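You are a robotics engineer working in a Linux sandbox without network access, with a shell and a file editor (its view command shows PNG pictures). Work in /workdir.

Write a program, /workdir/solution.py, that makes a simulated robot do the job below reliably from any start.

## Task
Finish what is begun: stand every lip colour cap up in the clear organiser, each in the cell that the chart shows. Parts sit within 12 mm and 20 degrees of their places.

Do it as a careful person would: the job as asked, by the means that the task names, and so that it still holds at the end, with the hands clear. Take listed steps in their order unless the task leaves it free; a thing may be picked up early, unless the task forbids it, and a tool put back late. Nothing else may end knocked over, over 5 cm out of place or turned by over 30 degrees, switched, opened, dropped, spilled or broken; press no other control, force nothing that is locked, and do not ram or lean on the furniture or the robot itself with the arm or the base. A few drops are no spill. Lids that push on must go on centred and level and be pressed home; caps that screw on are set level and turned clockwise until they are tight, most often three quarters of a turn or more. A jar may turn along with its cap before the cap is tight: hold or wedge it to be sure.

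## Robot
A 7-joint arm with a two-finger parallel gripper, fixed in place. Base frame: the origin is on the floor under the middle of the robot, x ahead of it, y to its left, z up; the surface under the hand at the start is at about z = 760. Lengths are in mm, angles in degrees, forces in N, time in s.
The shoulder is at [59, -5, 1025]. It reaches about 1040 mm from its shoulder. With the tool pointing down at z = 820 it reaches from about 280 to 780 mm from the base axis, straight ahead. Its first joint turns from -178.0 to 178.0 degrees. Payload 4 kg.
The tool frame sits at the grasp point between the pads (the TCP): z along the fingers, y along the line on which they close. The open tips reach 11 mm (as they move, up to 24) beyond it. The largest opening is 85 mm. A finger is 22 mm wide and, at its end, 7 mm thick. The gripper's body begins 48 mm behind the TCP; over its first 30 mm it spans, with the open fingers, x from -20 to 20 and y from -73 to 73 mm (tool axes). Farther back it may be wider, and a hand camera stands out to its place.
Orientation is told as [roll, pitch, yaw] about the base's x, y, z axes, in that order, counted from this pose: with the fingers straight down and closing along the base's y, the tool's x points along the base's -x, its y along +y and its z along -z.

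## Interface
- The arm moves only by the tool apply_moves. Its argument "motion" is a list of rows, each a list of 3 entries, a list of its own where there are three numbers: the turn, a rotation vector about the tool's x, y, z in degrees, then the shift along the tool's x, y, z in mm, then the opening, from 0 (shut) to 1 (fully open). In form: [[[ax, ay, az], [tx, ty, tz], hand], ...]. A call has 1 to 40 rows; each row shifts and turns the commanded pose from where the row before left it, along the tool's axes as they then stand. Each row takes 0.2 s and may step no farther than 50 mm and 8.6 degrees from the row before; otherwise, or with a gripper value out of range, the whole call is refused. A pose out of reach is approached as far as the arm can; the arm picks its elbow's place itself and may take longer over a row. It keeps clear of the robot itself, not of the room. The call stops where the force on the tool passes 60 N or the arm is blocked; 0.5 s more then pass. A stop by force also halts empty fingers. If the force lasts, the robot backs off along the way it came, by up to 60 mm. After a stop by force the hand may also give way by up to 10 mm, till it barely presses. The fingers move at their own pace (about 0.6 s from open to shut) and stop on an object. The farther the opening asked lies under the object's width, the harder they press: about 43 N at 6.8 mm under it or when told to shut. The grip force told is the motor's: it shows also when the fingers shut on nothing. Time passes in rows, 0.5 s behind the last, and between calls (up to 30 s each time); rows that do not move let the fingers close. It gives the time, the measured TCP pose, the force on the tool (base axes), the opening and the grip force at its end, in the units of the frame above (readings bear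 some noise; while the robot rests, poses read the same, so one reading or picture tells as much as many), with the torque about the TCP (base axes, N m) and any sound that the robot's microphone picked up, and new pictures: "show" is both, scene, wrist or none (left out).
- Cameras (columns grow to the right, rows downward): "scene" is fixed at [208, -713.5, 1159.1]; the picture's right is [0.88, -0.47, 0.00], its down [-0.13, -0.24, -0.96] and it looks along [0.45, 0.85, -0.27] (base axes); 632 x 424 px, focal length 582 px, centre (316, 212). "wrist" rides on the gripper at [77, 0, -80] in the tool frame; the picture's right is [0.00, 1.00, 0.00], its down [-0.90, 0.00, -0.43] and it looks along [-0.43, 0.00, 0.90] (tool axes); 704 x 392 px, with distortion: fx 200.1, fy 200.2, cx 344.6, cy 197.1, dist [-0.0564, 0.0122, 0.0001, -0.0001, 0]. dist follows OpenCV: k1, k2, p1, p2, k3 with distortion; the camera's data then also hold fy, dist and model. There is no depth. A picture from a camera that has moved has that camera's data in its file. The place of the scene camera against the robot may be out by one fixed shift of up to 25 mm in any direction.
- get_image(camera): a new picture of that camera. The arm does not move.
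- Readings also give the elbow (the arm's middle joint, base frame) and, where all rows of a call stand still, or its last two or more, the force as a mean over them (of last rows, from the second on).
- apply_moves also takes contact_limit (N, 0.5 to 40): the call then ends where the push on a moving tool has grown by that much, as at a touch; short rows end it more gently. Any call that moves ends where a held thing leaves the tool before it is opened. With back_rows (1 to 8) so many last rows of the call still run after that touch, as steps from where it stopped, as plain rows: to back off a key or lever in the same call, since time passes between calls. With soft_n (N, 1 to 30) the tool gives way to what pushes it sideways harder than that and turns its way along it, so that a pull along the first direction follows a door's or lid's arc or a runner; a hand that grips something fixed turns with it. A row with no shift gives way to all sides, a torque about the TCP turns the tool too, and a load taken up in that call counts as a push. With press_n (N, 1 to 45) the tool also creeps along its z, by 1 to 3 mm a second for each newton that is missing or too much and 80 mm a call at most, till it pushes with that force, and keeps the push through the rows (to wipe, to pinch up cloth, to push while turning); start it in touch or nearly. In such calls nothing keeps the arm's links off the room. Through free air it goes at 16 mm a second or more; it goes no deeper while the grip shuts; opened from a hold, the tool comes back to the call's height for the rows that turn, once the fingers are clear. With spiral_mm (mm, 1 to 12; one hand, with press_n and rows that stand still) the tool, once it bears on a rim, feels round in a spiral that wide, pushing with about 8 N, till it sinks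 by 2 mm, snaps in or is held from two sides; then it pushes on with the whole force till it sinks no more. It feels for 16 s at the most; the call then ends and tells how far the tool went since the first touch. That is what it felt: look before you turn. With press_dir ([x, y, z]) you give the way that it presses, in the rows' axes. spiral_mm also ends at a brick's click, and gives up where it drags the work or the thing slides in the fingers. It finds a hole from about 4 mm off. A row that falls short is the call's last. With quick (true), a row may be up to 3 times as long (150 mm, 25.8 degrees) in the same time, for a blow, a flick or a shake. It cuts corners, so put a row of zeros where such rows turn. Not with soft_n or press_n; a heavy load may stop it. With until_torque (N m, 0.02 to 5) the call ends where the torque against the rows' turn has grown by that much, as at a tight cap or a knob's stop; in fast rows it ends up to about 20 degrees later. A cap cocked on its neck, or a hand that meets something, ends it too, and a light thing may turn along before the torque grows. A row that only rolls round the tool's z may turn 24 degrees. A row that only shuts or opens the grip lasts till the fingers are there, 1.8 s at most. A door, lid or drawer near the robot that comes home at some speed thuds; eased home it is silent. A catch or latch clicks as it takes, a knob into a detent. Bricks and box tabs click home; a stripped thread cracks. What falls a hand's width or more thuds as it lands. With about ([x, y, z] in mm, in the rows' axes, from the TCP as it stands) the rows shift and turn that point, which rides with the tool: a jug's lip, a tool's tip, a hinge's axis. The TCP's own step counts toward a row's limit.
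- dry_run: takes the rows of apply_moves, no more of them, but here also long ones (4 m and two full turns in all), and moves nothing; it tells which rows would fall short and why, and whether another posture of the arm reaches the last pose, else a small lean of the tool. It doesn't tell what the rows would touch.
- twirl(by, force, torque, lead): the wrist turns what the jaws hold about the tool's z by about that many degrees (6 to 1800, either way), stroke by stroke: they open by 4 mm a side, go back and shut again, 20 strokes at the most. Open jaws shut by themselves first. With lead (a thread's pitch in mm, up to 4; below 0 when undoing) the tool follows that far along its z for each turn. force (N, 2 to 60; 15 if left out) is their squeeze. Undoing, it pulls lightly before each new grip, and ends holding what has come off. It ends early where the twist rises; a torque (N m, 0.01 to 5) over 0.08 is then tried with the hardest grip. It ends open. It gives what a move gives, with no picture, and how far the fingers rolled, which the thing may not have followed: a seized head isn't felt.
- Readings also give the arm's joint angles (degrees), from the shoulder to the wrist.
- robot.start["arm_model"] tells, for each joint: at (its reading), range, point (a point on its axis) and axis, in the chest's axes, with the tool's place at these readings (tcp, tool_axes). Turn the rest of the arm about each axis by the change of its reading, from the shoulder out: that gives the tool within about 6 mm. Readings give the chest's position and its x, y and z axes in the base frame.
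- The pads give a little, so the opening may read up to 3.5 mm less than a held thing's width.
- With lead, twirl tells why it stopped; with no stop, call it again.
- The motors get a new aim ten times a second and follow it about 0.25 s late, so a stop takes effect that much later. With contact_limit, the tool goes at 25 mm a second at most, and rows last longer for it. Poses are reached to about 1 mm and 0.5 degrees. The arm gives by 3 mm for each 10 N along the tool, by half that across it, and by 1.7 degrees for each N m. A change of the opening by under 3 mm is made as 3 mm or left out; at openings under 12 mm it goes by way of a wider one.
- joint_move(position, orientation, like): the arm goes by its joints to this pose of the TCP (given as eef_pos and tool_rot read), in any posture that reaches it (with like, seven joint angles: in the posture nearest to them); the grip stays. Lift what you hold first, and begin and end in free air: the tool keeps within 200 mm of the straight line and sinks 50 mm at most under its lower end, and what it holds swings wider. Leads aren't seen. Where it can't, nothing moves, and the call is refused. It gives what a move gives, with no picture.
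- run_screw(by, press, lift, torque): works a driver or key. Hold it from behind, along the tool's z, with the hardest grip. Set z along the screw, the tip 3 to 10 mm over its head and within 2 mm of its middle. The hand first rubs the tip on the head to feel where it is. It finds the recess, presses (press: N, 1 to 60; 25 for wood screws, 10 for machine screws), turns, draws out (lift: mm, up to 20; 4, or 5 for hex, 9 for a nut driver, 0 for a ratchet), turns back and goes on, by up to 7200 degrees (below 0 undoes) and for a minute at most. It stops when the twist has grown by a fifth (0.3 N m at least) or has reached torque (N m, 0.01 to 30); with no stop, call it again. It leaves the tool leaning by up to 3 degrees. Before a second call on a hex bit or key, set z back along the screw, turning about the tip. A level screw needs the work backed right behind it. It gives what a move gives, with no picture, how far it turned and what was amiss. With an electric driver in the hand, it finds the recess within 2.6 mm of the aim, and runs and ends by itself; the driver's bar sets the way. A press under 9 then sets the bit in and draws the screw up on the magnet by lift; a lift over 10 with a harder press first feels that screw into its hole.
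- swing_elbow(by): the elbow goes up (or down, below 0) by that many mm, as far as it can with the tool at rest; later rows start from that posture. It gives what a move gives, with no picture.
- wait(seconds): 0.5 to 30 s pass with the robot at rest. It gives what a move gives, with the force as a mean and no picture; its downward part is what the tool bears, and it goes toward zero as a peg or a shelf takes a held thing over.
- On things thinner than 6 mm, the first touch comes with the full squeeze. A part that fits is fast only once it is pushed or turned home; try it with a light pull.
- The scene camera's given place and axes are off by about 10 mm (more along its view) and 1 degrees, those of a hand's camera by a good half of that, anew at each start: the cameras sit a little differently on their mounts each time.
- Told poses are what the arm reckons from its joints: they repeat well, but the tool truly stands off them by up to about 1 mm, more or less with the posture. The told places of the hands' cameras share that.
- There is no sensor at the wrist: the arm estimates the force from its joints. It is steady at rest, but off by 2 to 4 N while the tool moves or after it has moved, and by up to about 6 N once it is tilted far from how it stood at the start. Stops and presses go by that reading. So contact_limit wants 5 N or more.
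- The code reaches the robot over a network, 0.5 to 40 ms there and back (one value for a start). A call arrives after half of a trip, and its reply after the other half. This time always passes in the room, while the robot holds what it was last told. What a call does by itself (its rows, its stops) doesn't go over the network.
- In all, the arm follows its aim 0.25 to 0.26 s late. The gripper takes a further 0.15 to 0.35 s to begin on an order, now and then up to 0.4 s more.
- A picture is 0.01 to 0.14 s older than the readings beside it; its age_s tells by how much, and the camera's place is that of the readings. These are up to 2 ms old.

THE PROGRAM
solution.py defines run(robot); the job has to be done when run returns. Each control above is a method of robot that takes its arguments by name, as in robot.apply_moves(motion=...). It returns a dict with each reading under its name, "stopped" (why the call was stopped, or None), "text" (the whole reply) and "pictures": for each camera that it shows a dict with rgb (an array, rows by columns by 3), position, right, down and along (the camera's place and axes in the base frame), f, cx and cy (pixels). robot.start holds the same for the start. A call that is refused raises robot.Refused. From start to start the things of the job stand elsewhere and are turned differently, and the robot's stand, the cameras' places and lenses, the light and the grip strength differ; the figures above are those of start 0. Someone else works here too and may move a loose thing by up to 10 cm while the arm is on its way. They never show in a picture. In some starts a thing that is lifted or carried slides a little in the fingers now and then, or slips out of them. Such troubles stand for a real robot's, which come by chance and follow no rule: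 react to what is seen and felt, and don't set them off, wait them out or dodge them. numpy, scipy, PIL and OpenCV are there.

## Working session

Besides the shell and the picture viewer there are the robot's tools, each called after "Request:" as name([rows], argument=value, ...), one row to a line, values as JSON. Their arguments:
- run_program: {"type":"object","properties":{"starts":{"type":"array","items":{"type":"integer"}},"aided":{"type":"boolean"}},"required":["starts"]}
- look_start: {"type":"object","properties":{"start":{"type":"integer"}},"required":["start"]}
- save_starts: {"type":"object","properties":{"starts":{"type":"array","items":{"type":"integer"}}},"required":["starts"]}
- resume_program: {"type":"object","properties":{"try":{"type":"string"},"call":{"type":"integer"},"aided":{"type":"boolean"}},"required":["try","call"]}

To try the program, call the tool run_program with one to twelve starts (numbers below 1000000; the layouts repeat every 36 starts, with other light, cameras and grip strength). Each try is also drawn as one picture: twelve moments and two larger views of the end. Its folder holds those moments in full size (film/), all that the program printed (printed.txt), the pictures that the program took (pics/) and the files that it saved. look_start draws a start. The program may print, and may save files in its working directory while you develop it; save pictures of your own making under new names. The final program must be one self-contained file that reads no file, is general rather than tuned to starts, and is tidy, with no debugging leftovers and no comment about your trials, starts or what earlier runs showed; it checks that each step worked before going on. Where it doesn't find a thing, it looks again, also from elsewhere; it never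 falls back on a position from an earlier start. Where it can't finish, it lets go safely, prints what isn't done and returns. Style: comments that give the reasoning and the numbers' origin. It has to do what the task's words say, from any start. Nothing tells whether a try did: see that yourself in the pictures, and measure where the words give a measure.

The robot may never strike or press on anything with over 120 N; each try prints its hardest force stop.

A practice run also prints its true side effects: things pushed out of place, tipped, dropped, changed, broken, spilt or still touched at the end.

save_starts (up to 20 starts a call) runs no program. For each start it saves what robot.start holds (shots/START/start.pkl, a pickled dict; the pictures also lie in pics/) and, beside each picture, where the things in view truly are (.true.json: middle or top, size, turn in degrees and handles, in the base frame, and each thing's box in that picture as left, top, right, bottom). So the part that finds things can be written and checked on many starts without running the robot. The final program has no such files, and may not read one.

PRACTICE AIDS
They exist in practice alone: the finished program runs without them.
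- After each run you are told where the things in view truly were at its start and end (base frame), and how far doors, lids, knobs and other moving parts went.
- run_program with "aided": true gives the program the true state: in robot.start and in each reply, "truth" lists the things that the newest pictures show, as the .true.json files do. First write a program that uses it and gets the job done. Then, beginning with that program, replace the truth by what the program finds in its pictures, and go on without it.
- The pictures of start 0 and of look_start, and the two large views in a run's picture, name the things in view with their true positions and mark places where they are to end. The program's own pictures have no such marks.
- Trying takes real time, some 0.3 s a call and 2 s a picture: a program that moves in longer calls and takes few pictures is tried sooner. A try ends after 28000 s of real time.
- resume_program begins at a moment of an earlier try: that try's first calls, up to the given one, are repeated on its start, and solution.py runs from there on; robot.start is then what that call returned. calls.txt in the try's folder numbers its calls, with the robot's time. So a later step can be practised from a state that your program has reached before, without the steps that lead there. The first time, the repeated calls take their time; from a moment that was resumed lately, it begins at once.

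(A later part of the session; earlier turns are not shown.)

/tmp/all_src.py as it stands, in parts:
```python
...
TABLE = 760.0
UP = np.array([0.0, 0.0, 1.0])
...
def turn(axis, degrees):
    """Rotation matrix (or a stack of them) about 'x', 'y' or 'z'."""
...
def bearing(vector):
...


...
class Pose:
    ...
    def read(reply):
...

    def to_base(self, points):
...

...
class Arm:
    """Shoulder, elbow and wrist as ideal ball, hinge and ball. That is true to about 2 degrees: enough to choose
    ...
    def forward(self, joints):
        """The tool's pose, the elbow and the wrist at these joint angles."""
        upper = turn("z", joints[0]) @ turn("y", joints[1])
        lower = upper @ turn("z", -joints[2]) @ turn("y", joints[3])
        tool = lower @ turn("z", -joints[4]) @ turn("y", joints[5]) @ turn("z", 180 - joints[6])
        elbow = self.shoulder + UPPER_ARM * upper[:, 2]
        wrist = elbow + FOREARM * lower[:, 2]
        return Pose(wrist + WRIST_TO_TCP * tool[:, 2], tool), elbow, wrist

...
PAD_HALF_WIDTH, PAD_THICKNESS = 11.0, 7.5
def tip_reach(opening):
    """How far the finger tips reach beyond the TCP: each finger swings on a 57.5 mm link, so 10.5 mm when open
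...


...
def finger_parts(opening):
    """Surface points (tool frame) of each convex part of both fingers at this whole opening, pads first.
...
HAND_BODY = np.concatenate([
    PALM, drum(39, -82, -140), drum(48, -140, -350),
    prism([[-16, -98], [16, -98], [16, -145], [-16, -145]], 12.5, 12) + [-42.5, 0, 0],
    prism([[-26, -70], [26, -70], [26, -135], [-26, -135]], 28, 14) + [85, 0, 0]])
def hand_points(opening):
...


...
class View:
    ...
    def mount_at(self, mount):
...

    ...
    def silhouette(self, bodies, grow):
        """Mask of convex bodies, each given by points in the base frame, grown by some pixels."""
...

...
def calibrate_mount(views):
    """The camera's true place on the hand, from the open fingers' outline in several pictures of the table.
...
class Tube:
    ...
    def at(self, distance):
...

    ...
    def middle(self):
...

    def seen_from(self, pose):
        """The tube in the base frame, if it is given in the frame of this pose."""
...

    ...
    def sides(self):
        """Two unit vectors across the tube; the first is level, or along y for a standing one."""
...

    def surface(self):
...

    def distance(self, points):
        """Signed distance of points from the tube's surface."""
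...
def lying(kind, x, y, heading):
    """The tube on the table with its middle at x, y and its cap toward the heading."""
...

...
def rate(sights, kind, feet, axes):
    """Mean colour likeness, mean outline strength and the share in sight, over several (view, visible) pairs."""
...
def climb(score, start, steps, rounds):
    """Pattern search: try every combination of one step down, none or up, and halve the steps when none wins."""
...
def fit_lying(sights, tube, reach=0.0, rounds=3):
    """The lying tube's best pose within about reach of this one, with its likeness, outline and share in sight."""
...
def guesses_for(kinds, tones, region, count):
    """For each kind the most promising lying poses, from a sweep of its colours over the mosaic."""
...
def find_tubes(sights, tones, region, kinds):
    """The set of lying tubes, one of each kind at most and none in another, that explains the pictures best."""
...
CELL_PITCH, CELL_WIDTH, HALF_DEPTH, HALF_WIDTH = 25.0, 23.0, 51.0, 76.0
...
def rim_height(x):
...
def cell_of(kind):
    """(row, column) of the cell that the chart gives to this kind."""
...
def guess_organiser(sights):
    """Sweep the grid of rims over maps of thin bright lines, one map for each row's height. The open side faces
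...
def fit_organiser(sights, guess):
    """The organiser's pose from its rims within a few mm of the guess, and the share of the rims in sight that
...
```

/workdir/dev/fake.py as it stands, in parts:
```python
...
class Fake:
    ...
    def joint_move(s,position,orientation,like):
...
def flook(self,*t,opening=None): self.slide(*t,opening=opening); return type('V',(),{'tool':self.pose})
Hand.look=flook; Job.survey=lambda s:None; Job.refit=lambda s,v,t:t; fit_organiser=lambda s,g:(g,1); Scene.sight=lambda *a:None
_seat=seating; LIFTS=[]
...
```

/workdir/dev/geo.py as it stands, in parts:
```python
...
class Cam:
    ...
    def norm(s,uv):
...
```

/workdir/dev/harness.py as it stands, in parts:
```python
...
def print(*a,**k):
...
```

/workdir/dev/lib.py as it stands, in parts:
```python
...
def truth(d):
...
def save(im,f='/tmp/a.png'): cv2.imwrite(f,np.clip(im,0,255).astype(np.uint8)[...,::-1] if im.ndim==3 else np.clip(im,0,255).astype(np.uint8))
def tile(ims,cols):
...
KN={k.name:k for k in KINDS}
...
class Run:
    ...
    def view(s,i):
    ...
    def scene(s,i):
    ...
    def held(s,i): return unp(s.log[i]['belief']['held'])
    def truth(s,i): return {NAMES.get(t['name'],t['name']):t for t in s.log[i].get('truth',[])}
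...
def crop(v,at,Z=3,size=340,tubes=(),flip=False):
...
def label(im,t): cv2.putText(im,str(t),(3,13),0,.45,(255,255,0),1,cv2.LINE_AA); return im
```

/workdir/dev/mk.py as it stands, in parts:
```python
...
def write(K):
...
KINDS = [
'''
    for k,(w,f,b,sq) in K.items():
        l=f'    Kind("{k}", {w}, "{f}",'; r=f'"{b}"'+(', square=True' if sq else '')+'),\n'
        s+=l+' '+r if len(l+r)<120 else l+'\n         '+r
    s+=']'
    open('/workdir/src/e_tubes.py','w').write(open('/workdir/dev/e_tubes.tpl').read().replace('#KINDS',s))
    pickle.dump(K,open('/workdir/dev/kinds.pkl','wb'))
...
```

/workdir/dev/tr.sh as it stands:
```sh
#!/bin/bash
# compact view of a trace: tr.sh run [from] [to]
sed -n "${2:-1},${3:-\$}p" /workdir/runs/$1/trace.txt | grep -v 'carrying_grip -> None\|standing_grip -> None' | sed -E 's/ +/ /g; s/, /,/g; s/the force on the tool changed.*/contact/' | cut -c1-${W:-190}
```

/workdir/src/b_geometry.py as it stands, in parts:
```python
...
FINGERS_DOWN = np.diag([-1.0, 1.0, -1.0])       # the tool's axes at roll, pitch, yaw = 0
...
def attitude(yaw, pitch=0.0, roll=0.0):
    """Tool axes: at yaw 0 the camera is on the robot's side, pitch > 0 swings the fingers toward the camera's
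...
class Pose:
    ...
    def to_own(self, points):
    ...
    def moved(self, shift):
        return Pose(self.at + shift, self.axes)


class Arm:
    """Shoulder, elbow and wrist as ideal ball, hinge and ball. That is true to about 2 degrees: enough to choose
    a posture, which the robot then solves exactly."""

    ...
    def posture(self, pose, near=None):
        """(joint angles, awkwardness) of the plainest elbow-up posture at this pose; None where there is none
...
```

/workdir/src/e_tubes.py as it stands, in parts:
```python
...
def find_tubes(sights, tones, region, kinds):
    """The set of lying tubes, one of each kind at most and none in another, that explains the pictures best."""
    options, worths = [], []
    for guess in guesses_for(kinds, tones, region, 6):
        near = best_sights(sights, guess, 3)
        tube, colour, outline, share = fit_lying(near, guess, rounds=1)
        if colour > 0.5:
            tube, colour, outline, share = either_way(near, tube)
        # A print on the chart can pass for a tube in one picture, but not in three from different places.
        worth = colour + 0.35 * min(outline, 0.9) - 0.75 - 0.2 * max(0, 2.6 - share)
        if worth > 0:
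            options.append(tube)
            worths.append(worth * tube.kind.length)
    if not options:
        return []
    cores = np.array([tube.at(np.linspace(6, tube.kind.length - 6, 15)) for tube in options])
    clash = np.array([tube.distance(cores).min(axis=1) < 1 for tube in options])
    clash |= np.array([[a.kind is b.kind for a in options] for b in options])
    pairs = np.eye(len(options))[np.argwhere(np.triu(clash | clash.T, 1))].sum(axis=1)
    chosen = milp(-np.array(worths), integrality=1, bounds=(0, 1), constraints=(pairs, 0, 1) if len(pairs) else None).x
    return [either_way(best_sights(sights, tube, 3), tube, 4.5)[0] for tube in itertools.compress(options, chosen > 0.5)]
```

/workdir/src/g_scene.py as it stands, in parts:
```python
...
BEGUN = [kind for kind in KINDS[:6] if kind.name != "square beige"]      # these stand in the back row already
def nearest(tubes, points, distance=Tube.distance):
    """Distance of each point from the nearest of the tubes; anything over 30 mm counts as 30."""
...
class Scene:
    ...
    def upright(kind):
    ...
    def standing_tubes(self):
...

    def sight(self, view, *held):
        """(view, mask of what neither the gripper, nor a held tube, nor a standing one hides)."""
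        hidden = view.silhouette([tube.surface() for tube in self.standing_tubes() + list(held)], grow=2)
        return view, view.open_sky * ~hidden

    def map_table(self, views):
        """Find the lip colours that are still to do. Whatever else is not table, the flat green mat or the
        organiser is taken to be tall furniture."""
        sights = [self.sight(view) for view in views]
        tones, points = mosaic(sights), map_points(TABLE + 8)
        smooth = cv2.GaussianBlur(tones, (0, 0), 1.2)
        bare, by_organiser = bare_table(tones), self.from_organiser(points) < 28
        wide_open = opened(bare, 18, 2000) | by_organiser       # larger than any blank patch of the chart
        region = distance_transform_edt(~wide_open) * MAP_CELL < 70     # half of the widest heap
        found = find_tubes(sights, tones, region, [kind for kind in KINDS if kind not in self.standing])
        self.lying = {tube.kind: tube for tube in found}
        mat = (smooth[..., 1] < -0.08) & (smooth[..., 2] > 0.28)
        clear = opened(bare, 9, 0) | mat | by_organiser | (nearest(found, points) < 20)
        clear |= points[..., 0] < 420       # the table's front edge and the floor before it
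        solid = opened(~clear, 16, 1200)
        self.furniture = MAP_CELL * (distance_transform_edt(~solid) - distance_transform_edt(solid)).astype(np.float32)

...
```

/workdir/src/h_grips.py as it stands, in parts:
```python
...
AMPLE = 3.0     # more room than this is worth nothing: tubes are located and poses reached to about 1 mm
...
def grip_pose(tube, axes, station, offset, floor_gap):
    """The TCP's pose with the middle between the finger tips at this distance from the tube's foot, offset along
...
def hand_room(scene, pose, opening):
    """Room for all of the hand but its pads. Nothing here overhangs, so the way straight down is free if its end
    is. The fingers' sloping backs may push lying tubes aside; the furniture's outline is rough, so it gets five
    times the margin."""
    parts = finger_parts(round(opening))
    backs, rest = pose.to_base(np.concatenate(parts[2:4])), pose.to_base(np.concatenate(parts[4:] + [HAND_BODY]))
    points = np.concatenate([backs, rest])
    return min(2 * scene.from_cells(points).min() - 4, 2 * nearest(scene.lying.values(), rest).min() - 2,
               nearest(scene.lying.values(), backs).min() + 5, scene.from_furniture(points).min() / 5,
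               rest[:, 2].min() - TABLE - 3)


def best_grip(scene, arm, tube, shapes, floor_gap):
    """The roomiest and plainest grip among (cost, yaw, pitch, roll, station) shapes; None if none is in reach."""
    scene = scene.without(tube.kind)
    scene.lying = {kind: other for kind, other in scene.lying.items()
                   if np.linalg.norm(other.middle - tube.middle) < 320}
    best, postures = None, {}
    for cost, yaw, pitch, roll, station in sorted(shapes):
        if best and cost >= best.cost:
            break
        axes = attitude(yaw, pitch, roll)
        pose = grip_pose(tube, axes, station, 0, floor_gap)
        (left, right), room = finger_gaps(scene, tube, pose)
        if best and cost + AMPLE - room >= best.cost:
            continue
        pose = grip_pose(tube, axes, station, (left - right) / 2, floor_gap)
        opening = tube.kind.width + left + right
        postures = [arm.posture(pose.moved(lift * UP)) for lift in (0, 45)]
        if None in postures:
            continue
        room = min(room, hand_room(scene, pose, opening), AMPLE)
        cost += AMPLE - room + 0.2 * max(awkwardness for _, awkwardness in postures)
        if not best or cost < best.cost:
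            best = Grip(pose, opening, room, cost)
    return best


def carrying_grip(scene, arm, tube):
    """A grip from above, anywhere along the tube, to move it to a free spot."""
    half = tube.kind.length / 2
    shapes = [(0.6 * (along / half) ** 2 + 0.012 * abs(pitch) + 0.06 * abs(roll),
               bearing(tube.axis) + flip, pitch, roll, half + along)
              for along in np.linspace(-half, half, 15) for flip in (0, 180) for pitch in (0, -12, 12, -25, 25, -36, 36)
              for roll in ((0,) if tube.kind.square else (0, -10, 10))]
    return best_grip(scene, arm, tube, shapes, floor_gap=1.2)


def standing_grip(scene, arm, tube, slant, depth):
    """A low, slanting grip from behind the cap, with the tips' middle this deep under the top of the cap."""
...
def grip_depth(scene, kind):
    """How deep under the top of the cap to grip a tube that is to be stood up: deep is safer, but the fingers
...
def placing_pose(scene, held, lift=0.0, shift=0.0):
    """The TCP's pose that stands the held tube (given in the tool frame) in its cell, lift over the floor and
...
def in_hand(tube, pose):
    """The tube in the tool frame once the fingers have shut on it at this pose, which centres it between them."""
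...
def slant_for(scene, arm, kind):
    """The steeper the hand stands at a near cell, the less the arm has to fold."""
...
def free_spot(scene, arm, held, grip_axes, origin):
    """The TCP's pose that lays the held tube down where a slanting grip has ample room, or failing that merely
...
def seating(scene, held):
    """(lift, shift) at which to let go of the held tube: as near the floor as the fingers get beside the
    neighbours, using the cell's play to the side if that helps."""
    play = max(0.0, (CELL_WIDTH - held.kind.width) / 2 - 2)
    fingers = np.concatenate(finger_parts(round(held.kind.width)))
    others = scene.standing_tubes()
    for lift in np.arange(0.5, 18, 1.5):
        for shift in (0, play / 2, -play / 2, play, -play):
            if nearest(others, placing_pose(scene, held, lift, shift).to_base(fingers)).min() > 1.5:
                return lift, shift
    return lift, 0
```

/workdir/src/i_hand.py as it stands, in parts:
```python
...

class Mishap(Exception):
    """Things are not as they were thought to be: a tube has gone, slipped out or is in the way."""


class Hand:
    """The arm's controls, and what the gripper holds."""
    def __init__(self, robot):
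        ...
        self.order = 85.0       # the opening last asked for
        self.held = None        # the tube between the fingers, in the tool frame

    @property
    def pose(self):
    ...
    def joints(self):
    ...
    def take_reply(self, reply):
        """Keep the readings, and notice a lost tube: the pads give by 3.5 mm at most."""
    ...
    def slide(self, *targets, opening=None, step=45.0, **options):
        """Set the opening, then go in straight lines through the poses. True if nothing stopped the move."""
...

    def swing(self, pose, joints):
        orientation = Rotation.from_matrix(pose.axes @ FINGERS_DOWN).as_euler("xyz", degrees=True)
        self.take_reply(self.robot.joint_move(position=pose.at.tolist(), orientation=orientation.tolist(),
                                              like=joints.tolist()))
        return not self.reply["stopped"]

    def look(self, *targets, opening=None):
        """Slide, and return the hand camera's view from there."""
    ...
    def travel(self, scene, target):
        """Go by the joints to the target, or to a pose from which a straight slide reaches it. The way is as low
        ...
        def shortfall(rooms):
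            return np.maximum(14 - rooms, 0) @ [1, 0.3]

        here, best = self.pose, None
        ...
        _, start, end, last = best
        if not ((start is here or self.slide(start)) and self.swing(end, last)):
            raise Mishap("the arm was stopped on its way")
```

```bash
cd /workdir; W=170 dev/tr.sh 013_start1 370 392; cat > /tmp/v.py <<'E'
exec(open('/workdir/dev/lib.py').read())
R=Run('013_start1')
ims=[]
for i in R.pics:
    if 165<i<183 and R.view(i).opening<60 or i in (176,):
        v=R.view(i); S=R.scene(i); t=S.lying.get(KN['mauve, pink cap']); print(i,v.tool.at)
        if t: ims.append(label(crop(v,t.middle,2,520,[(t,(0,255,0))]),i))
save(tile(ims[1:4],3))
E
python /tmp/v.py
```

```text
> Job.advance mauve,pink cap
 standing_grip -> G(P[571.4 261.2 781.5][ 0. 62. -155.5] w22.0 room3.0 cost0.0) 0.0s
>> Job.pick <mauve,pink cap [634.5 289.9 767. ] h-155.5 z0.00> G(P[571.4 261.2 781.5][ 0. 62. -155.5] w22.0 room3.0 cost0.0)
 #169 apply w469 c468 [674.8,-22.1,932.9] [-0.1,-28.2,-1.3] F [0.3,1.1,-0.1] g 20.6 0.1 J [-24 35 -33 94 38 32 150] 
 #170 joint w473 c476 [571.5,261.3,826.4] [0.3,61.9,-155.1] F [0.7,0.4,-0.3] g 20.6 0.1 J [ 25 52 -5 133 -6 -68 4] 
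 #171 apply w474 c478 [571.5,261.2,826.5] [0.3,61.9,-155.1] F [0.6,0.5,-0.3] g 50.0 0.2 J [ 25 52 -5 133 -6 -68 4] PIC 
>>> Job.refit <mauve,pink cap [634.5 289.9 767. ] h-155.5 z0.00>
 fit_lying -> (<mauve,pink cap [635.5 295. 767. ] h-149.9 z0.00>,0.11,0.39,1.00) 0.0s
 fit_lying -> (<mauve,pink cap [632. 278.6 767. ] h-147.5 z0.00>,0.11,0.40,1.00) 0.1s
PRINT Looking again: mauve,pink cap is no longer where it was.
> Job.survey 
 #172 joint w478 c484 [519.7,-190.2,975.5] [0.1,20.4,-180.0] F [1.5,1.3,-0.4] g 50.0 0.1 J [-29 18 -1 103 -14 42 37] 
 #173 apply w480 c486 [520.3,-189.3,974.3] [0.2,19.6,-179.9] F [1.3,-0.3,-0.3] g 84.7 0.0 J [-28 18 0 102 -13 43 36] PIC 
 #174 apply w482 c488 [680.1,-190.6,974.8] [-0.3,19.9,180.0] F [-0.1,0.1,-0.8] g 84.7 0.0 J [-20 36 2 72 -10 54 26] PIC 
 #175 apply w484 c489 [680.0,0.0,975.3] [-0.1,20.3,180.0] F [1.0,1.0,1.2] g 84.7 0.1 J [ 3 32 5 80 -4 48 3] PIC 
 #176 apply w486 c491 [519.6,0.2,975.7] [-0.1,20.1,180.0] F [0.3,1.6,0.8] g 84.7 0.1 J [ 4 12 5 111 -2 37 2] PIC 
 #177 apply w488 c493 [520.3,190.3,974.2] [0.3,19.7,179.9] F [0.3,-0.5,0.5] g 84.7 0.0 J [ 31 18 4 102 12 43 -35] PIC 
 #178 apply w490 c494 [680.6,190.0,974.6] [-0.1,19.8,179.8] F [0.9,0.2,-0.3] g 84.7 0.1 J [ 21 36 2 71 6 54 -23] PIC 
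 #179 apply w492 c496 [559.0,379.3,975.2] [0.0,20.2,-179.9] F [0.1,1.4,0.6] g 84.7 0.0 J [ 47 36 6 73 12 57 -48] PIC 
 fit_organiser -> (P[746.1 13.8 760. ][180. 0. 178.8],0.84) 0.2s
> Job.advance mauve,pink cap
 standing_grip -> G(P[603.3 194.3 781.5][ 0. 62. -156.2] w22.0 room3.0 cost0.0) 0.0s
>> Job.pick <mauve,pink cap [666.7 222.3 767. ] h-156.2 z0.00> G(P[603.3 194.3 781.5][ 0. 62. -156.2] w22.0 room3.0 cost0.0)
168 [745.3 -24.5 932.8]
171 [571.5 261.2 826.5]
176 [519.6   0.2 975.7]
```

View /tmp/a.png

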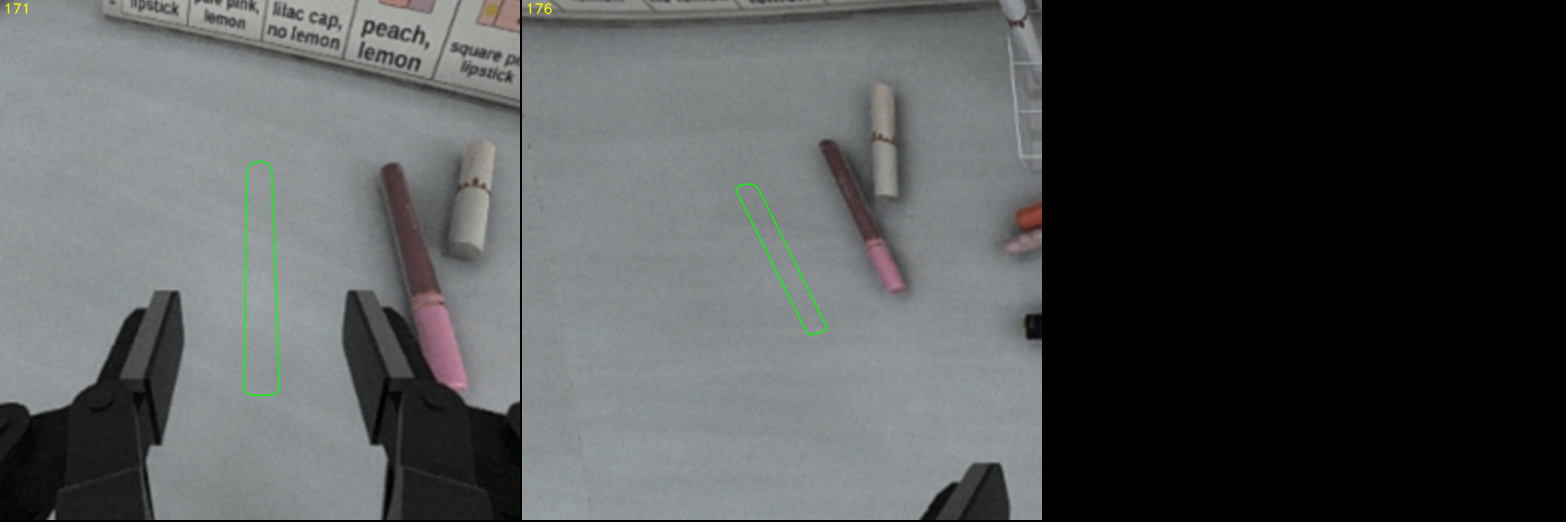

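```bash
cd /workdir; cat > /tmp/v.py <<'E'
exec(open('/workdir/dev/lib.py').read())
R=Run('013_start1')
k=KN['mauve, pink cap']; t0=R.scene(48).lying[k]; side=t0.sides()[0]
for i in R.pics:
    if 46<i<180:
        v=R.view(i); s=[(v,v.open_sky)]
        fs=[fit_lying(s,Tube(k,t0.foot+d*side,t0.axis),9) for d in range(-15,100,15)]
        f=max(fs,key=lambda f:f[1]*min(f[3],.5))
        if f[1]>.55 and f[3]>.25: print(i,R.log[i]['clock'],'along %.1f side %.1f turn %.1f'%((f[0].middle-t0.middle)@t0.axis,(f[0].middle-t0.middle)@side,bearing(f[0].axis)-bearing(t0.axis)),np.array(f[1:]))
E
python /tmp/v.py
```

```text
48 147.7 along -0.8 side 0.9 turn 0.8 [0.87 1.42 0.36]
55 161.2 along -0.8 side 0.0 turn 0.0 [0.87 1.37 0.39]
64 189.3 along -1.4 side 2.1 turn 0.4 [0.84 1.34 0.48]
74 214.1 along 0.4 side -2.7 turn -2.2 [0.85 1.43 0.35]
97 270.8 along 2.0 side 40.5 turn 0.4 [0.87 1.19 0.63]
110 303.7 along -2.2 side 45.3 turn 0.0 [0.84 1.24 0.39]
121 328.4 along 2.0 side 42.3 turn 0.0 [0.88 1.15 0.64]
127 346.9 along -1.2 side 78.6 turn 3.2 [0.85 1.2  0.46]
130 353.3 along -2.2 side 77.7 turn 3.6 [0.86 1.18 0.46]
152 421.4 along -1.8 side 76.5 turn 1.6 [0.84 1.25 0.43]
155 428.0 along -3.0 side 78.0 turn 4.0 [0.85 1.23 0.43]
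158 439.1 along 0.4 side 75.9 turn 0.0 [0.84 1.34 0.41]
165 459.8 along -1.6 side 75.0 turn 0.0 [0.82 1.48 0.38]
168 466.4 along -2.0 side 79.8 turn 6.0 [0.79 1.34 0.39]
171 477.5 along 0.8 side 72.6 turn -1.4 [0.89 0.88 0.81]
173 485.9 along 1.0 side 77.7 turn 2.4 [0.91 1.57 1.02]
174 487.6 along 0.0 side 76.8 turn 2.8 [0.91 1.69 1.  ]
175 489.4 along -0.4 side 74.7 turn -0.2 [0.85 1.43 1.  ]
176 491.0 along 0.0 side 77.4 turn 2.2 [0.89 1.28 1.01]
177 492.7 along -0.4 side 75.0 turn -1.2 [0.86 1.33 1.  ]
178 494.3 along -1.6 side 74.7 turn -0.8 [0.87 1.18 1.  ]
179 496.4 along -1.2 side 75.3 turn -0.2 [0.89 1.34 1.  ]
```

```bash
cd /workdir; cat > /tmp/v.py <<'E'
exec(open('/workdir/dev/lib.py').read())
R=Run('013_start1')
k=KN['mauve, pink cap']; t0=R.scene(48).lying[k]; side=t0.sides()[0]
print(t0.middle,side)
for i in range(64,128):
    t=Tube(k,t0.foot+(0 if i<97 else 42)*side,t0.axis)
    r=R.log[i]; p=Pose.read(r); P=finger_parts(round(r['grip_width']))+[HAND_BODY]
    d=[t.distance(p.to_base(x)).min() for x in P]; h=R.held(i)
    if min(d)<25: print(i,r['call'][0][:5],r['clock'],r['eef_pos'],r['tool_rot'],r['grip_width'],np.round(d),'held %.0f'%t.distance(h.seen_from(p).surface()).min() if h else '',r['wrist_force'])
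E
python /tmp/v.py
```

```text
[634.48 289.94 767.  ] [ 0.41 -0.91  0.  ]
70 apply 200.1 [624.6, 336.9, 796.0] [-0.5, -0.3, 28.7] 16.1 [ 47.  24.  56.  23.  67.  44.  85.  45. 123.  84.  65.  45.  77.] held 30 [0.8, 0.3, 0.4]
71 apply 201.4 [624.4, 337.2, 784.2] [0.0, -0.1, 28.2] 16.1 [ 47.  24.  55.  20.  60.  33.  79.  33. 113.  72.  59.  35.  66.] held 29 [0.8, -0.1, 1.1]
76 apply 218.2 [578.4, 315.0, 781.3] [0.9, 62.0, -153.5] 23.4 [20. 50. 15. 58. 13. 54.  9. 72. 49. 93. 15. 52. 43.]  [0.2, -0.1, -0.6]
77 apply 219.3 [578.3, 315.1, 781.4] [0.9, 62.1, -153.5] 16.1 [24. 47. 18. 55. 14. 51. 11. 68. 47. 93. 19. 48. 43.]  [0.3, 0.1, -0.5]
93 apply 260.1 [654.0, 349.4, 789.1] [12.0, -35.6, 21.4] 16.1 [50. 26. 58. 21. 56. 23. 73. 20. 94. 51. 52. 24. 20.] held 29 [0.9, -0.1, -1.0]
```

```bash
cd /workdir; cat > /tmp/v.py <<'E'
exec(open('/workdir/dev/lib.py').read())
R=Run('013_start1'); arm=Arm(R.log[0])
k=KN['mauve, pink cap']; t0=R.scene(48).lying[k]; side=t0.sides()[0]
for i in range(121,128): r=R.log[i]; print(i,r['call'][0][:5],r['clock'],r['eef_pos'],r['tool_rot'],r['grip_width'],np.round(r['joint angles']),r['text'][-200:].replace('\n',' ') if i==126 else '')
for i in (79,126):
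    t=Tube(k,t0.foot+(0 if i<97 else 42)*side,t0.axis); h=R.held(i)
    for f in np.linspace(0,1,11):
        q=np.array(R.log[i-1]['joint angles'])*(1-f)+f*np.array(R.log[i]['joint angles']); p=arm.forward(q)[0]
        b=p.to_base(hand_points(16)); s=h.seen_from(p).surface()
        print(i,p.at.round(),'hand low %.0f d %.0f'%(b[:,2].min()-760,t.distance(b).min()),'tube low %.0f d %.0f'%(s[:,2].min()-760,t.distance(s).min()))
E
python /tmp/v.py; ls runs/013_start1/pics | head -3
```

```text
121 apply 328.4 [574.4, 310.3, 826.3] [-0.2, 62.2, -151.9] 50.0 [ 29.  52.  -6. 129.  -6. -63.   5.] 
122 apply 330.3 [572.8, 310.9, 807.9] [-0.2, 62.1, -151.4] 19.9 [ 29.  55.  -6. 128.  -5. -66.   5.] 
123 apply 332.2 [572.6, 309.5, 782.1] [0.2, 61.7, -151.0] 19.9 [ 29.  59.  -5. 127.  -5. -68.   4.] 
124 apply 333.4 [572.6, 309.5, 782.0] [0.2, 61.7, -151.0] 12.2 [ 29.  59.  -5. 127.  -5. -68.   4.] 
125 apply 334.5 [572.3, 310.4, 826.3] [0.2, 62.0, -151.0] 12.2 [ 29.  52.  -6. 129.  -6. -63.   5.] 
126 joint 346.0 [715.0, 73.2, 957.1] [-0.1, -28.1, -1.0] 12.2 [ -4.  36. -22.  83.  29.  38. 150.] orce: 39.2 joint angles: [-4.3, 36.0, -21.5, 82.6, 29.4, 38.5, 149.5] elbow: [304.1, -23.9, 1366.0] chest position: [-0.1, -0.0, 1024.9] chest axes: [[1.0, 0.0, 0.0], [0.0, 1.0, 0.0], [0.0, 0.0, 1.0]]
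127 apply 346.9 [745.3, 76.8, 932.4] [0.1, -28.5, -0.5] 12.2 [ -3.  41. -21.  78.  31.  37. 150.] 
79 [579. 315. 825.] hand low 44 d 42 tube low 44 d 49
79 [593. 317. 822.] hand low 38 d 38 tube low 35 d 43
79 [606. 313. 824.] hand low 37 d 37 tube low 30 d 38
79 [620. 304. 829.] hand low 39 d 34 tube low 27 d 34
79 [633. 287. 836.] hand low 46 d 32 tube low 26 d 26
79 [646. 262. 846.] hand low 56 d 49 tube low 27 d 14
79 [659. 229. 858.] hand low 70 d 76 tube low 30 d 31
79 [669. 188. 873.] hand low 83 d 120 tube low 37 d 73
79 [677. 139. 891.] hand low 100 d 157 tube low 48 d 129
79 [681.  84. 912.] hand low 123 d 202 tube low 66 d 195
79 [680.  22. 938.] hand low 152 d 274 tube low 92 d 267
126 [573. 310. 825.] hand low 44 d 68 tube low 43 d 83
126 [588. 319. 820.] hand low 35 d 70 tube low 31 d 80
126 [604. 323. 819.] hand low 32 d 70 tube low 23 d 74
126 [621. 320. 823.] hand low 34 d 66 tube low 17 d 65
126 [638. 309. 830.] hand low 40 d 60 tube low 14 d 57
126 [656. 290. 841.] hand low 52 d 46 tube low 13 d 50
126 [674. 262. 856.] hand low 67 d 54 tube low 17 d 32
126 [690. 226. 874.] hand low 84 d 77 tube low 25 d 12
126 [704. 182. 896.] hand low 106 d 123 tube low 39 d 59
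126 [714. 130. 923.] hand low 134 d 171 tube low 61 d 126
126 [719.  73. 955.] hand low 168 d 226 tube low 92 d 202
000_scene.json
000_scene.png
000_wrist.json
```

```bash
cd /workdir; cat > /tmp/v.py <<'E'
exec(open('/workdir/dev/lib.py').read())
R=Run('013_start1')
for i in (80,83,127,130,152,155):
    n={80:'short, black cap',83:'short, black cap',127:'slim white, crusted',130:'slim white, crusted'}.get(i,'long, all pink')
    T=R.truth(i); print(i,len(T),{k:v for k,v in T.get(n,{}).items() if k not in('box','name')})
    h=R.held(i)
    if h: t=h.seen_from(Pose.read(R.log[i])); print('   belief',t.foot,t.axis)
print(R.truth(80).get('clear lipstick organiser'))
print(R.log[80]['text'][:1500])
E
python /tmp/v.py
```

```text
80 16 {'centre': [760.0, 26.0, 854.0], 'size': [16.0, 16.0, 54.0], 'yaw': -98.0, 'tilt': 0, 'foot_top_z': [827.0, 881.0]}
   belief [760.89  26.64 829.48] [-0.  0.  1.]
83 16 {'centre': [759.0, 26.0, 806.0], 'size': [16.0, 16.0, 54.0], 'yaw': -98.0, 'tilt': 0, 'foot_top_z': [779.0, 833.0]}
127 16 {'centre': [758.0, 76.0, 864.0], 'size': [13.0, 12.0, 67.0], 'yaw': 4.0, 'tilt': 2, 'foot_top_z': [830.0, 898.0]}
   belief [761.41  76.83 829.5 ] [-0. -0.  1.]
130 16 {'centre': [758.0, 76.0, 813.0], 'size': [13.0, 12.0, 67.0], 'yaw': 1.0, 'tilt': 0, 'foot_top_z': [779.0, 846.0]}
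152 16 {'centre': [760.0, 50.0, 871.0], 'size': [16.0, 16.0, 88.0], 'yaw': -32.0, 'tilt': 1, 'foot_top_z': [827.0, 915.0]}
   belief [760.3   51.87 830.38] [-0. -0.  1.]
155 16 {'centre': [761.0, 47.0, 823.0], 'size': [16.0, 16.0, 88.0], 'yaw': -33.0, 'tilt': 0, 'foot_top_z': [779.0, 867.0]}
{'name': 'clear lipstick organiser', 'centre': [747.0, 14.0, 791.0], 'size': [152.0, 102.0, 63.0], 'yaw': -91.0, 'tilt': 0, 'foot_top_z': [760.0, 823.0]}
clock: 233.0
eef_pos: [747.2, 27.1, 915.9]
tool_rot: [-0.1, -28.1, -1.3]
wrist_force: [-0.8, 0.4, 0.1]
ft_torque: [-0.05, -0.16, -0.05]
grip_width: 16.1
gripper_force: 38.5
joint angles: [-8.9, 42.2, -21.6, 79.5, 30.1, 35.1, 153.8]
elbow: [337.0, -49.0, 1338.1]
joints allow a turn about the tool's z of: [360.0, -40.0]
chest position: [-0.1, -0.0, 1024.9]
chest axes: [[1.0, 0.0, 0.0], [0.0, 1.0, 0.0], [0.0, 0.0, 1.0]]
```

```bash
cd /workdir; cat > /tmp/v.py <<'E'
exec(open('/workdir/dev/lib.py').read())
def fit_held(view,held,wide=True):
    tool,kind=view.tool,held.kind; pivot=-held.foot@held.axis+15
    def poses(g):
        axes=(turn('x',g[:,3])@turn('y',g[:,2])@held.axis)
        feet=held.at(pivot)-axes*(pivot+g[:,:1])+g[:,1:2]*np.cross([0,1,0],held.axis)
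        return tool.to_base(feet),axes@tool.axes.T
    def score(g):
        c,o,_=rate([(view,view.open_sky)],kind,*poses(g))
        return c+.35*o-0.0004*(g[:,1]**2)
    G=np.array(list(itertools.product(np.arange(-6,15,3.),[0],np.arange(-20,21,2.),[-1.5,0,1.5])))
    b=climb(score,G[score(G).argmax()],(1.6,1.6,1.2,.8),3); f,a=poses(b[None])
    return Tube(kind,f[0],a[0]),b,np.ravel(rate([(view,view.open_sky)],kind,f,a))
ims=[]
for d in ('013_start1','013_start19'):
  R=Run(d)
  for i in R.pics:
    h=R.held(i) if 'belief' in R.log[i] else None
    if h:
        v=R.view(i); t0=h.seen_from(v.tool); t,b,r=fit_held(v,h); T=R.truth(i).get(h.kind.name,{})
        print(i,h.kind.name,b,r,'foot',t0.foot,t.foot,T.get('centre'),T.get('foot_top_z'),T.get('tilt'))
        ims.append(label(crop(v,t0.at(h.kind.length*.65),2.6,420,[(t0,(0,255,0)),(t,(255,255,0))])[:,110:310].copy(),i))
save(tile(ims,9))
E
python /tmp/v.py
```

```text
32 square beige [29.6  3.2 -7.6 -0.8] [0.89 0.99 1.03] foot [784.61  50.55 838.2 ] [809.12  52.17 810.03] None None None
80 short, black cap [ 11.2   0.8 -12.2   0. ] [0.48 1.05 1.05] foot [760.89  26.64 829.48] [785.52  26.05 820.91] [760.0, 26.0, 854.0] [827.0, 881.0] 0
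104 long, black cap [ 6.  -1.6 -4.4 -2.3] [0.6  0.6  1.01] foot [759.87   0.75 830.04] [767.7    5.1  824.48] None None None
127 slim white, crusted [31.2 -3.2 -5.2  0. ] [0.82 0.88 1.04] foot [761.41  76.83 829.5 ] [771.84  76.8  798.95] [758.0, 76.0, 864.0] [830.0, 898.0] 2
152 long, all pink [25.2  0.  -7.6  1.1] [0.74 1.06 1.04] foot [760.3   51.87 830.38] [780.91  48.8  806.6 ] [760.0, 50.0, 871.0] [827.0, 915.0] 1
165 dark red, grey cap [ 5.   2.8  0.  -1.1] [0.58 1.12 1.01] foot [758.9  -23.69 830.27] [761.74 -21.44 825.29] None None None
190 mauve, pink cap [23.2  1.2 -5.2  0. ] [0.73 1.55 1.03] foot [757.48 -49.24 829.72] [774.05 -49.65 807.3 ] None None None
30 square beige [25.6 -0.4 -7.3  0.8] [0.85 1.13 1.02] foot [733.08  -0.26 838.58] [752.49  -2.93 814.24] None None None
179 slim white, crusted [ 5.   5.2  6.7 -1.3] [0.77 1.07 0.76] foot [709.55  26.74 828.68] [700.52  29.19 824.53] [711.0, 27.0, 863.0] [830.0, 897.0] 0
```

View /tmp/a.png

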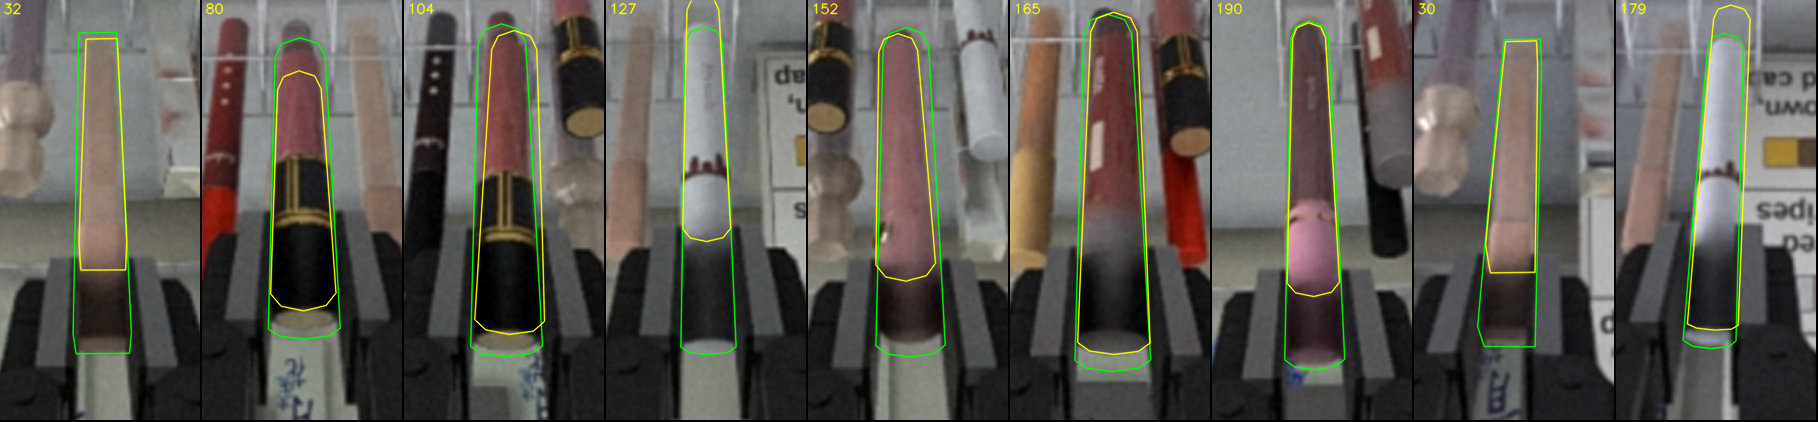

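```bash
cd /workdir; python - <<'E'
import re
def sub(f,a,b):
    s=open(f).read(); assert s.count(a)==1,(f,a,s.count(a)); open(f,'w').write(s.replace(a,b))
f='src/i_hand.py'
sub(f,'''    def swing(self, pose, joints):
        orientation = Rotation.from_matrix(pose.axes @ FINGERS_DOWN).as_euler("xyz", degrees=True)
        self.take_reply(self.robot.joint_move(position=pose.at.tolist(), orientation=orientation.tolist(),
                                              like=joints.tolist()))
        return not self.reply["stopped"]
''','''    def swing(self, pose, joints, longest=75.0):
        """Go by the joints. The robot promises its path only to 200 mm and may refuse a long one, so the way is
        cut into legs along the straight line between the two postures."""
        first = self.joints
        legs = math.ceil(np.linalg.norm(joints - first) / longest + 1e-6)
        for leg, via in enumerate(np.linspace(first, joints, legs + 1)[1:], 1):
            stop = pose if leg == legs else self.arm.forward(via)[0]
            orientation = Rotation.from_matrix(stop.axes @ FINGERS_DOWN).as_euler("xyz", degrees=True)
            try:
                self.take_reply(self.robot.joint_move(position=stop.at.tolist(), orientation=orientation.tolist(),
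                                                      like=via.tolist()))
            except self.robot.Refused:
                if longest < 20:
                    raise Mishap("the arm finds no way") from None
                self.swing(stop, via, np.linalg.norm(via - self.joints) / 1.9)
            if self.reply["stopped"]:
                raise Mishap("the arm was stopped on its way")
''')
sub(f,'''        if not ((start is here or self.slide(start)) and self.swing(end, last)):
            raise Mishap("the arm was stopped on its way")
''','''        if start is not here and not self.slide(start):
            raise Mishap("the arm was stopped on its way")
        self.swing(end, last)
''')
sub(f,'''            return np.maximum(14 - rooms, 0) @ [1, 0.3]
''','''            return np.maximum([SWING_ROOM, 14] - rooms, 0) @ [1, 0.3]
''')
sub(f,'''class Mishap(''','''SWING_ROOM = 26.0       # a swing's path is known to about 10 mm at the hand, and less well at a held tube's foot


class Mishap(''')
sub(f,'''        self.held = None        # the tube between the fingers, in the tool frame
''','''        self.held = None        # the tube between the fingers, in the tool frame
        self.level = None       # tool axes at which it lies level
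''')
f='src/h_grips.py'
sub(f,'''2 * nearest(scene.lying.values(), rest).min() - 2,''','''nearest(scene.lying.values(), rest).min() - 3,''')
sub(f,'''def best_grip(scene, arm, tube, shapes, floor_gap):
    """The roomiest and plainest grip among (cost, yaw, pitch, roll, station) shapes; None if none is in reach."""
''','''def contact_length(tube, pose):
    """How long a stretch of the tube's axis lies between the pads."""
    x, _, z = pose.to_own(tube.at(np.arange(0.5, tube.kind.length))).T
    return ((abs(x) < PAD_HALF_WIDTH) & (z < tip_reach(tube.kind.width) - 1)).sum()


def best_grip(scene, arm, tube, shapes, floor_gap, biases=()):
    """The roomiest and plainest grip among (cost, yaw, pitch, roll, station) shapes; None if none is in reach.
    Each (pose, cost) of the biases adds its cost to the grips that are like it."""
''')
sub(f,'''    best, postures = None, {}
    for cost, yaw, pitch, roll, station in sorted(shapes):
        if best and cost >= best.cost:
            break
        axes = attitude(yaw, pitch, roll)
        pose = grip_pose(tube, axes, station, 0, floor_gap)
        (left, right), room''','''    options, best = [], None
    for cost, yaw, pitch, roll, station in shapes:
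        pose = grip_pose(tube, attitude(yaw, pitch, roll), station, 0, floor_gap)
        contact = contact_length(tube, pose)
        if contact >= 8:
            cost += 0.15 * max(0, 16 - contact) + sum(extra for other, extra in biases if pose.near(other, 12, 16))
            options.append((cost, pose, station))
    for cost, pose, station in sorted(options, key=lambda option: option[0]):
        if best and cost >= best.cost:
            break
        (left, right), room''')
sub(f,'pose = grip_pose(tube, axes, station, (left','pose = grip_pose(tube, pose.axes, station, (left')
sub(f,'def carrying_grip(scene, arm, tube):','def carrying_grip(scene, arm, tube, biases=()):')
sub(f,'floor_gap=1.2)','1.2, biases)')
sub(f,'''    fingers = np.concatenate(finger_parts(round(held.kind.width)))
    others = scene.standing_tubes()
    for lift in np.arange(0.5, 18, 1.5):''','''    fingers = hand_points(held.kind.width)
    others = scene.standing_tubes()
    for lift in np.arange(0.5, 20, 1.5):''')
sub('src/b_geometry.py','''        return Pose(self.at + shift, self.axes)
''','''        return Pose(self.at + shift, self.axes)

    def near(self, other, distance, degrees):
        cosine = ((self.axes * other.axes).sum() - 1) / 2
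        return math.dist(self.at, other.at) < distance and cosine > math.cos(math.radians(degrees))
''')
E
cat > src/j_job.py <<'E'
# ---------------------------------------------------------------- the job

# From these places (x, y at z = 975) the hand camera sees the whole work area at least three times.
SURVEY = np.array([(520, -190), (680, -190), (680, 0), (520, 0), (520, 190), (680, 190), (560, 380)])
OTHER_VIEWS = [(0, 0), (25, -70), (-20, 70)]        # shifts of all these places, for looking again
HOVER = 45.0        # over a grip: the finger tips are clear of all lying tubes


class Job:
    def __init__(self, robot):
        self.hand = Hand(robot)
        self.arm = self.hand.arm
        self.scene = None
        self.unsure = True      # the scene has to be surveyed before the next step
        self.shifts = itertools.cycle(OTHER_VIEWS)
        self.failed = []        # poses of grips that did not work

    def survey(self):
        hand = self.hand
        stops = [Pose(np.array([x, y, 975.0]), attitude(180, 20)) for x, y in SURVEY + next(self.shifts)]
        if self.scene:
            hand.travel(self.scene, stops[0])
        else:
            hand.swing(stops[0], self.arm.posture(stops[0], hand.joints)[0], longest=math.inf)
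        views = [hand.look(stop, opening=85 if stop is stops[0] and not hand.held else None) for stop in stops]
        if not self.scene:
            mount = calibrate_mount(views)
            if mount is None:
                raise Mishap("the hand camera does not show the fingers clearly")
            hand.mount = mount
            for view in views:
                view.mount_at(mount)
        sights = [(view, view.open_sky) for view in views]
        organiser, share = fit_organiser(sights, self.scene.organiser) if self.scene else (None, 0)
        if share < 0.5:
            organiser, share = fit_organiser(sights, guess_organiser(sights))
        if share < 0.5:
            raise Mishap("the organiser is not in sight")
        standing = self.scene.standing if self.scene else {kind: Scene.upright(kind) for kind in BEGUN}
        self.scene = Scene(organiser, standing, {}, None)
        self.scene.map_table(views, hand.held)
        self.unsure = False

    def refit(self, view, tube):
        """Update the tube and its neighbours from a close view."""
        scene, sights = self.scene, [self.scene.sight(view)]

        def find(tube, least_share):
            for reach in (3, 18):
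                found, colour, outline, share = fit_lying(sights, tube, reach)
                if share < least_share:
                    return tube
                if colour > 0.58 and outline > 0.6:
                    return found
            raise Mishap(f"{tube.kind.name} is no longer where it was")

        for other in list(scene.lying.values()):
            if other is not tube and tube.distance(other.surface()).min() < 20:
                scene.lying[other.kind] = find(other, 0.6)
        scene.lying[tube.kind] = find(tube, 0.3)
        return scene.lying[tube.kind]

    def pick(self, tube, grip, plan):
        """Look at the tube from over the grip, plan the grip afresh and take it. True if the tube is held."""
        hand, scene = self.hand, self.scene
        for _ in range(3):
            above = grip.pose.moved(HOVER * UP)
            wide = next((width for width in (85, 50) if hand_room(scene, above, width) > 2 * AMPLE), grip.opening)
            if hand.opening > wide + 3:
                hand.slide(opening=wide)
            hand.travel(scene, above)
            tube = self.refit(hand.look(above, opening=wide), tube)
            grip = plan(tube, grip)
            if grip is None:
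                return False
            if grip.pose.moved(HOVER * UP).near(above, 30, 26):
                break
        else:
            hand.travel(scene, grip.pose.moved(HOVER * UP))
        above = grip.pose.moved(HOVER * UP)
        hand.slide(above, grip.pose.moved(26 * UP), opening=grip.opening)
        hand.slide(grip.pose, step=4.5, contact_limit=10 if grip.room > 2 else 16)
        if hand.pose.at[2] < grip.pose.at[2] + 3:
            hand.slide(opening=0)
            if -3.5 < hand.opening - tube.kind.width < 2:
                del scene.lying[tube.kind]
                hand.held, hand.level = in_hand(tube, hand.pose), grip.pose.axes
                hand.slide(above, step=25, show="wrist")
                return True
            hand.slide(opening=max(grip.opening, hand.opening + 4))
        self.failed.append(grip.pose)
        hand.slide(above)
        return False

    def lay_down(self):
        """Lay the held tube on a free spot."""
        hand, scene, held = self.hand, self.scene, self.hand.held
        spot = free_spot(scene, self.arm, held, hand.level, hand.pose.at)
        hand.travel(scene, spot.moved(HOVER * UP))
        hand.slide(spot.moved(HOVER * UP), spot.moved(22 * UP), show="wrist")
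        hand.slide(spot, step=4, contact_limit=10)
        if hand.pose.at[2] > spot.at[2] + 6:
            hand.slide(spot.moved(HOVER * UP))
            raise Mishap("something lies on the free spot")
        tube = held.seen_from(hand.pose)
        scene.lying[held.kind] = lying(held.kind, *tube.middle[:2], bearing(tube.axis))
        hand.held = None
        hand.slide(spot.moved(HOVER * UP), opening=held.kind.width + 10)

    def insert(self):
        hand, scene, held = self.hand, self.scene, self.hand.held
        floor = scene.upright(held.kind).foot
        depth = rim_height(floor[0] - CELL_PITCH / 2) - floor[2]        # of the floor under the cell's front rim
        over = depth + 22       # the back rim is 10 mm higher
        hand.travel(scene, placing_pose(scene, held, over))
        view = hand.look(placing_pose(scene, held, over))
        organiser, share = fit_organiser([scene.sight(view, held.seen_from(view.tool))], scene.organiser)
        if share < 0.4:
            raise Mishap("the organiser is no longer where it was")
        scene.organiser = organiser
        lift, shift = seating(scene, held)
        seat = placing_pose(scene, held, lift, shift)
        for nudge in ((0, 0), (1.5, 0), (-1.5, 0), (0, 1.5), (0, -1.5)):
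            pose = seat.moved(scene.organiser.axes[:, :2] @ nudge)
            hand.slide(pose.moved((depth + 15 - lift) * UP), pose, step=3, contact_limit=6)
            if hand.pose.at[2] - seat.at[2] + lift < depth - 6:
                break
            hand.slide(hand.pose.moved(12 * UP), show="wrist")
        else:
            hand.slide(placing_pose(scene, held, over))
            return False
        hand.held = None
        scene.standing[held.kind] = Tube(held.kind, floor + [0, shift, 0], UP)
        hand.slide(opening=held.kind.width + 3.5)
        hand.look(hand.pose.moved(35 * UP))
        return True

    def advance(self, kind):
        """One pick toward standing this kind in its cell: of the tube itself, or of one that hems it in."""
        scene, arm = self.scene, self.arm
        tube, slant, depth = scene.lying[kind], slant_for(scene, arm, kind), grip_depth(scene, kind)

        def slanting(tube, _=None):
            grip = standing_grip(scene, arm, tube, slant, depth)
            if grip and grip.room > 2 and not any(grip.pose.near(pose, 12, 16) for pose in self.failed):
                return grip
            return None

        def carrying(tube, planned=None):
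            biases = [(pose, 2.5) for pose in self.failed] + ([(planned.pose, -0.7)] if planned else [])
            return carrying_grip(scene, arm, tube, biases)

        if grip := slanting(tube):
            if self.pick(tube, grip, slanting) and not self.insert():
                self.lay_down()
            return
        options = [(carrying(tube), tube)]
        if options[0][0] is None or options[0][0].cost > 3.5:
            options += [(carrying(other), other) for other in scene.lying.values()
                        if other is not tube and tube.distance(other.surface()).min() < 25]
        options = [(max(grip.cost, 2.5) + (other is not tube) * (1 + tube.distance(other.surface()).min() / 10), grip, other)
                   for grip, other in options if grip]
        if not options:
            raise Mishap(f"{kind.name} is out of reach")
        _, grip, tube = min(options, key=lambda option: option[0])
        if self.pick(tube, grip, carrying):
            self.lay_down()

    def stand_up(self, kind):
        misses = 0
        for _ in range(14):
            try:
                if self.unsure:
                    self.survey()
                if self.hand.held:
                    self.lay_down()
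                if kind in self.scene.standing or misses == 2:
                    return
                if kind not in self.scene.lying:
                    misses += 1
                    raise Mishap(f"{kind.name} is not in sight")
                self.advance(kind)
            except Mishap as mishap:
                print(f"Looking again: {mishap}.")
                self.unsure = True

    def work(self):
        # Back rows first, so that the hand leans over empty cells; short before long, so that it clears neighbours.
        order = sorted(KINDS, key=lambda kind: (-cell_of(kind)[0], kind.length))
        for kind in order + order:
            self.stand_up(kind)
        for x, y, z, pitch in ((-60, 0, 1000, -25), (-40, 60, 1000, -25), (-40, -60, 1000, -25)):
            pose = Pose(self.scene.organiser.to_base(np.array([x, y, z - TABLE])), attitude(0, pitch))
            if self.arm.posture(pose):
                self.hand.travel(self.scene, pose)
                self.hand.look(pose, opening=85)
        self.survey()
        print("Not done:", [kind.name for kind in KINDS if kind not in self.scene.standing])


def run(robot):
    Job(robot).work()
E
python - <<'E'
def sub(f,a,b):
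    s=open(f).read(); assert s.count(a)==1,(f,a,s.count(a)); open(f,'w').write(s.replace(a,b))
f='/workdir/src/g_scene.py'
sub(f,'def map_table(self, views):','def map_table(self, views, held=None):')
sub(f,'sights = [self.sight(view) for view in views]','sights = [self.sight(view, held) for view in views]')
sub(f,'''[kind for kind in KINDS if kind not in self.standing])''','''kinds)''')
sub(f,'''        found = find_tubes(''','''        kinds = [kind for kind in KINDS if kind not in self.standing and not (held and kind is held.kind)]
        found = find_tubes(''')
sub(f,'''    def sight(self, view, *held):''','''    def sight(self, view, held=None):''')
sub(f,'''        hidden = view.silhouette([tube.surface() for tube in self.standing_tubes() + list(held)], grow=2)
''','''        tubes = self.standing_tubes() + ([held.seen_from(view.tool)] if held else [])
        hidden = view.silhouette([tube.surface() for tube in tubes], grow=2)
''')
sub('/workdir/src/j_job.py','scene.sight(view, held.seen_from(view.tool))','scene.sight(view, held)')
sub('/workdir/dev/e_tubes.tpl','''    options, worths = [], []
    for guess in guesses_for(kinds, tones, region, 6):''','''    options, worths = [], []
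    for guess in guesses_for(kinds, tones, region, 6) if kinds else ():''')
sub('/workdir/dev/fake.py','Job.survey=lambda s:None;',"Job.survey=lambda s:setattr(s,'unsure',False); Fake.Refused=KeyError;")
E
python dev/mk.py; export OMP_NUM_THREADS=1; (python dev/fake.py 13 & python dev/fake.py 19; wait)
```

```text
Not done: []
005_start19 169s calls 551 sim 1042 24 [] squar:6.5/1.5 short:0.5/0.0 long,:0.5/0.0 slim :0.5/0.0 long,:0.5/0.0 dark :0.5/-0.5 mauve:0.5/0.0 red s:0.5/0.0 cream:0.5/0.0 coral:0.5/0.0 flowe:0.5/-1.4 all p:0.5/0.5 red, :3.5/1.0 pale :0.5/0.0 black:17/0.0 peach:0.5/0.0 lilac:15.5/0.0 squar:14/0.0 brown:17/0.0
Still running in the background as job /tmp/bash_jobs.1000/9086bf797e04 (pid 3854).
```

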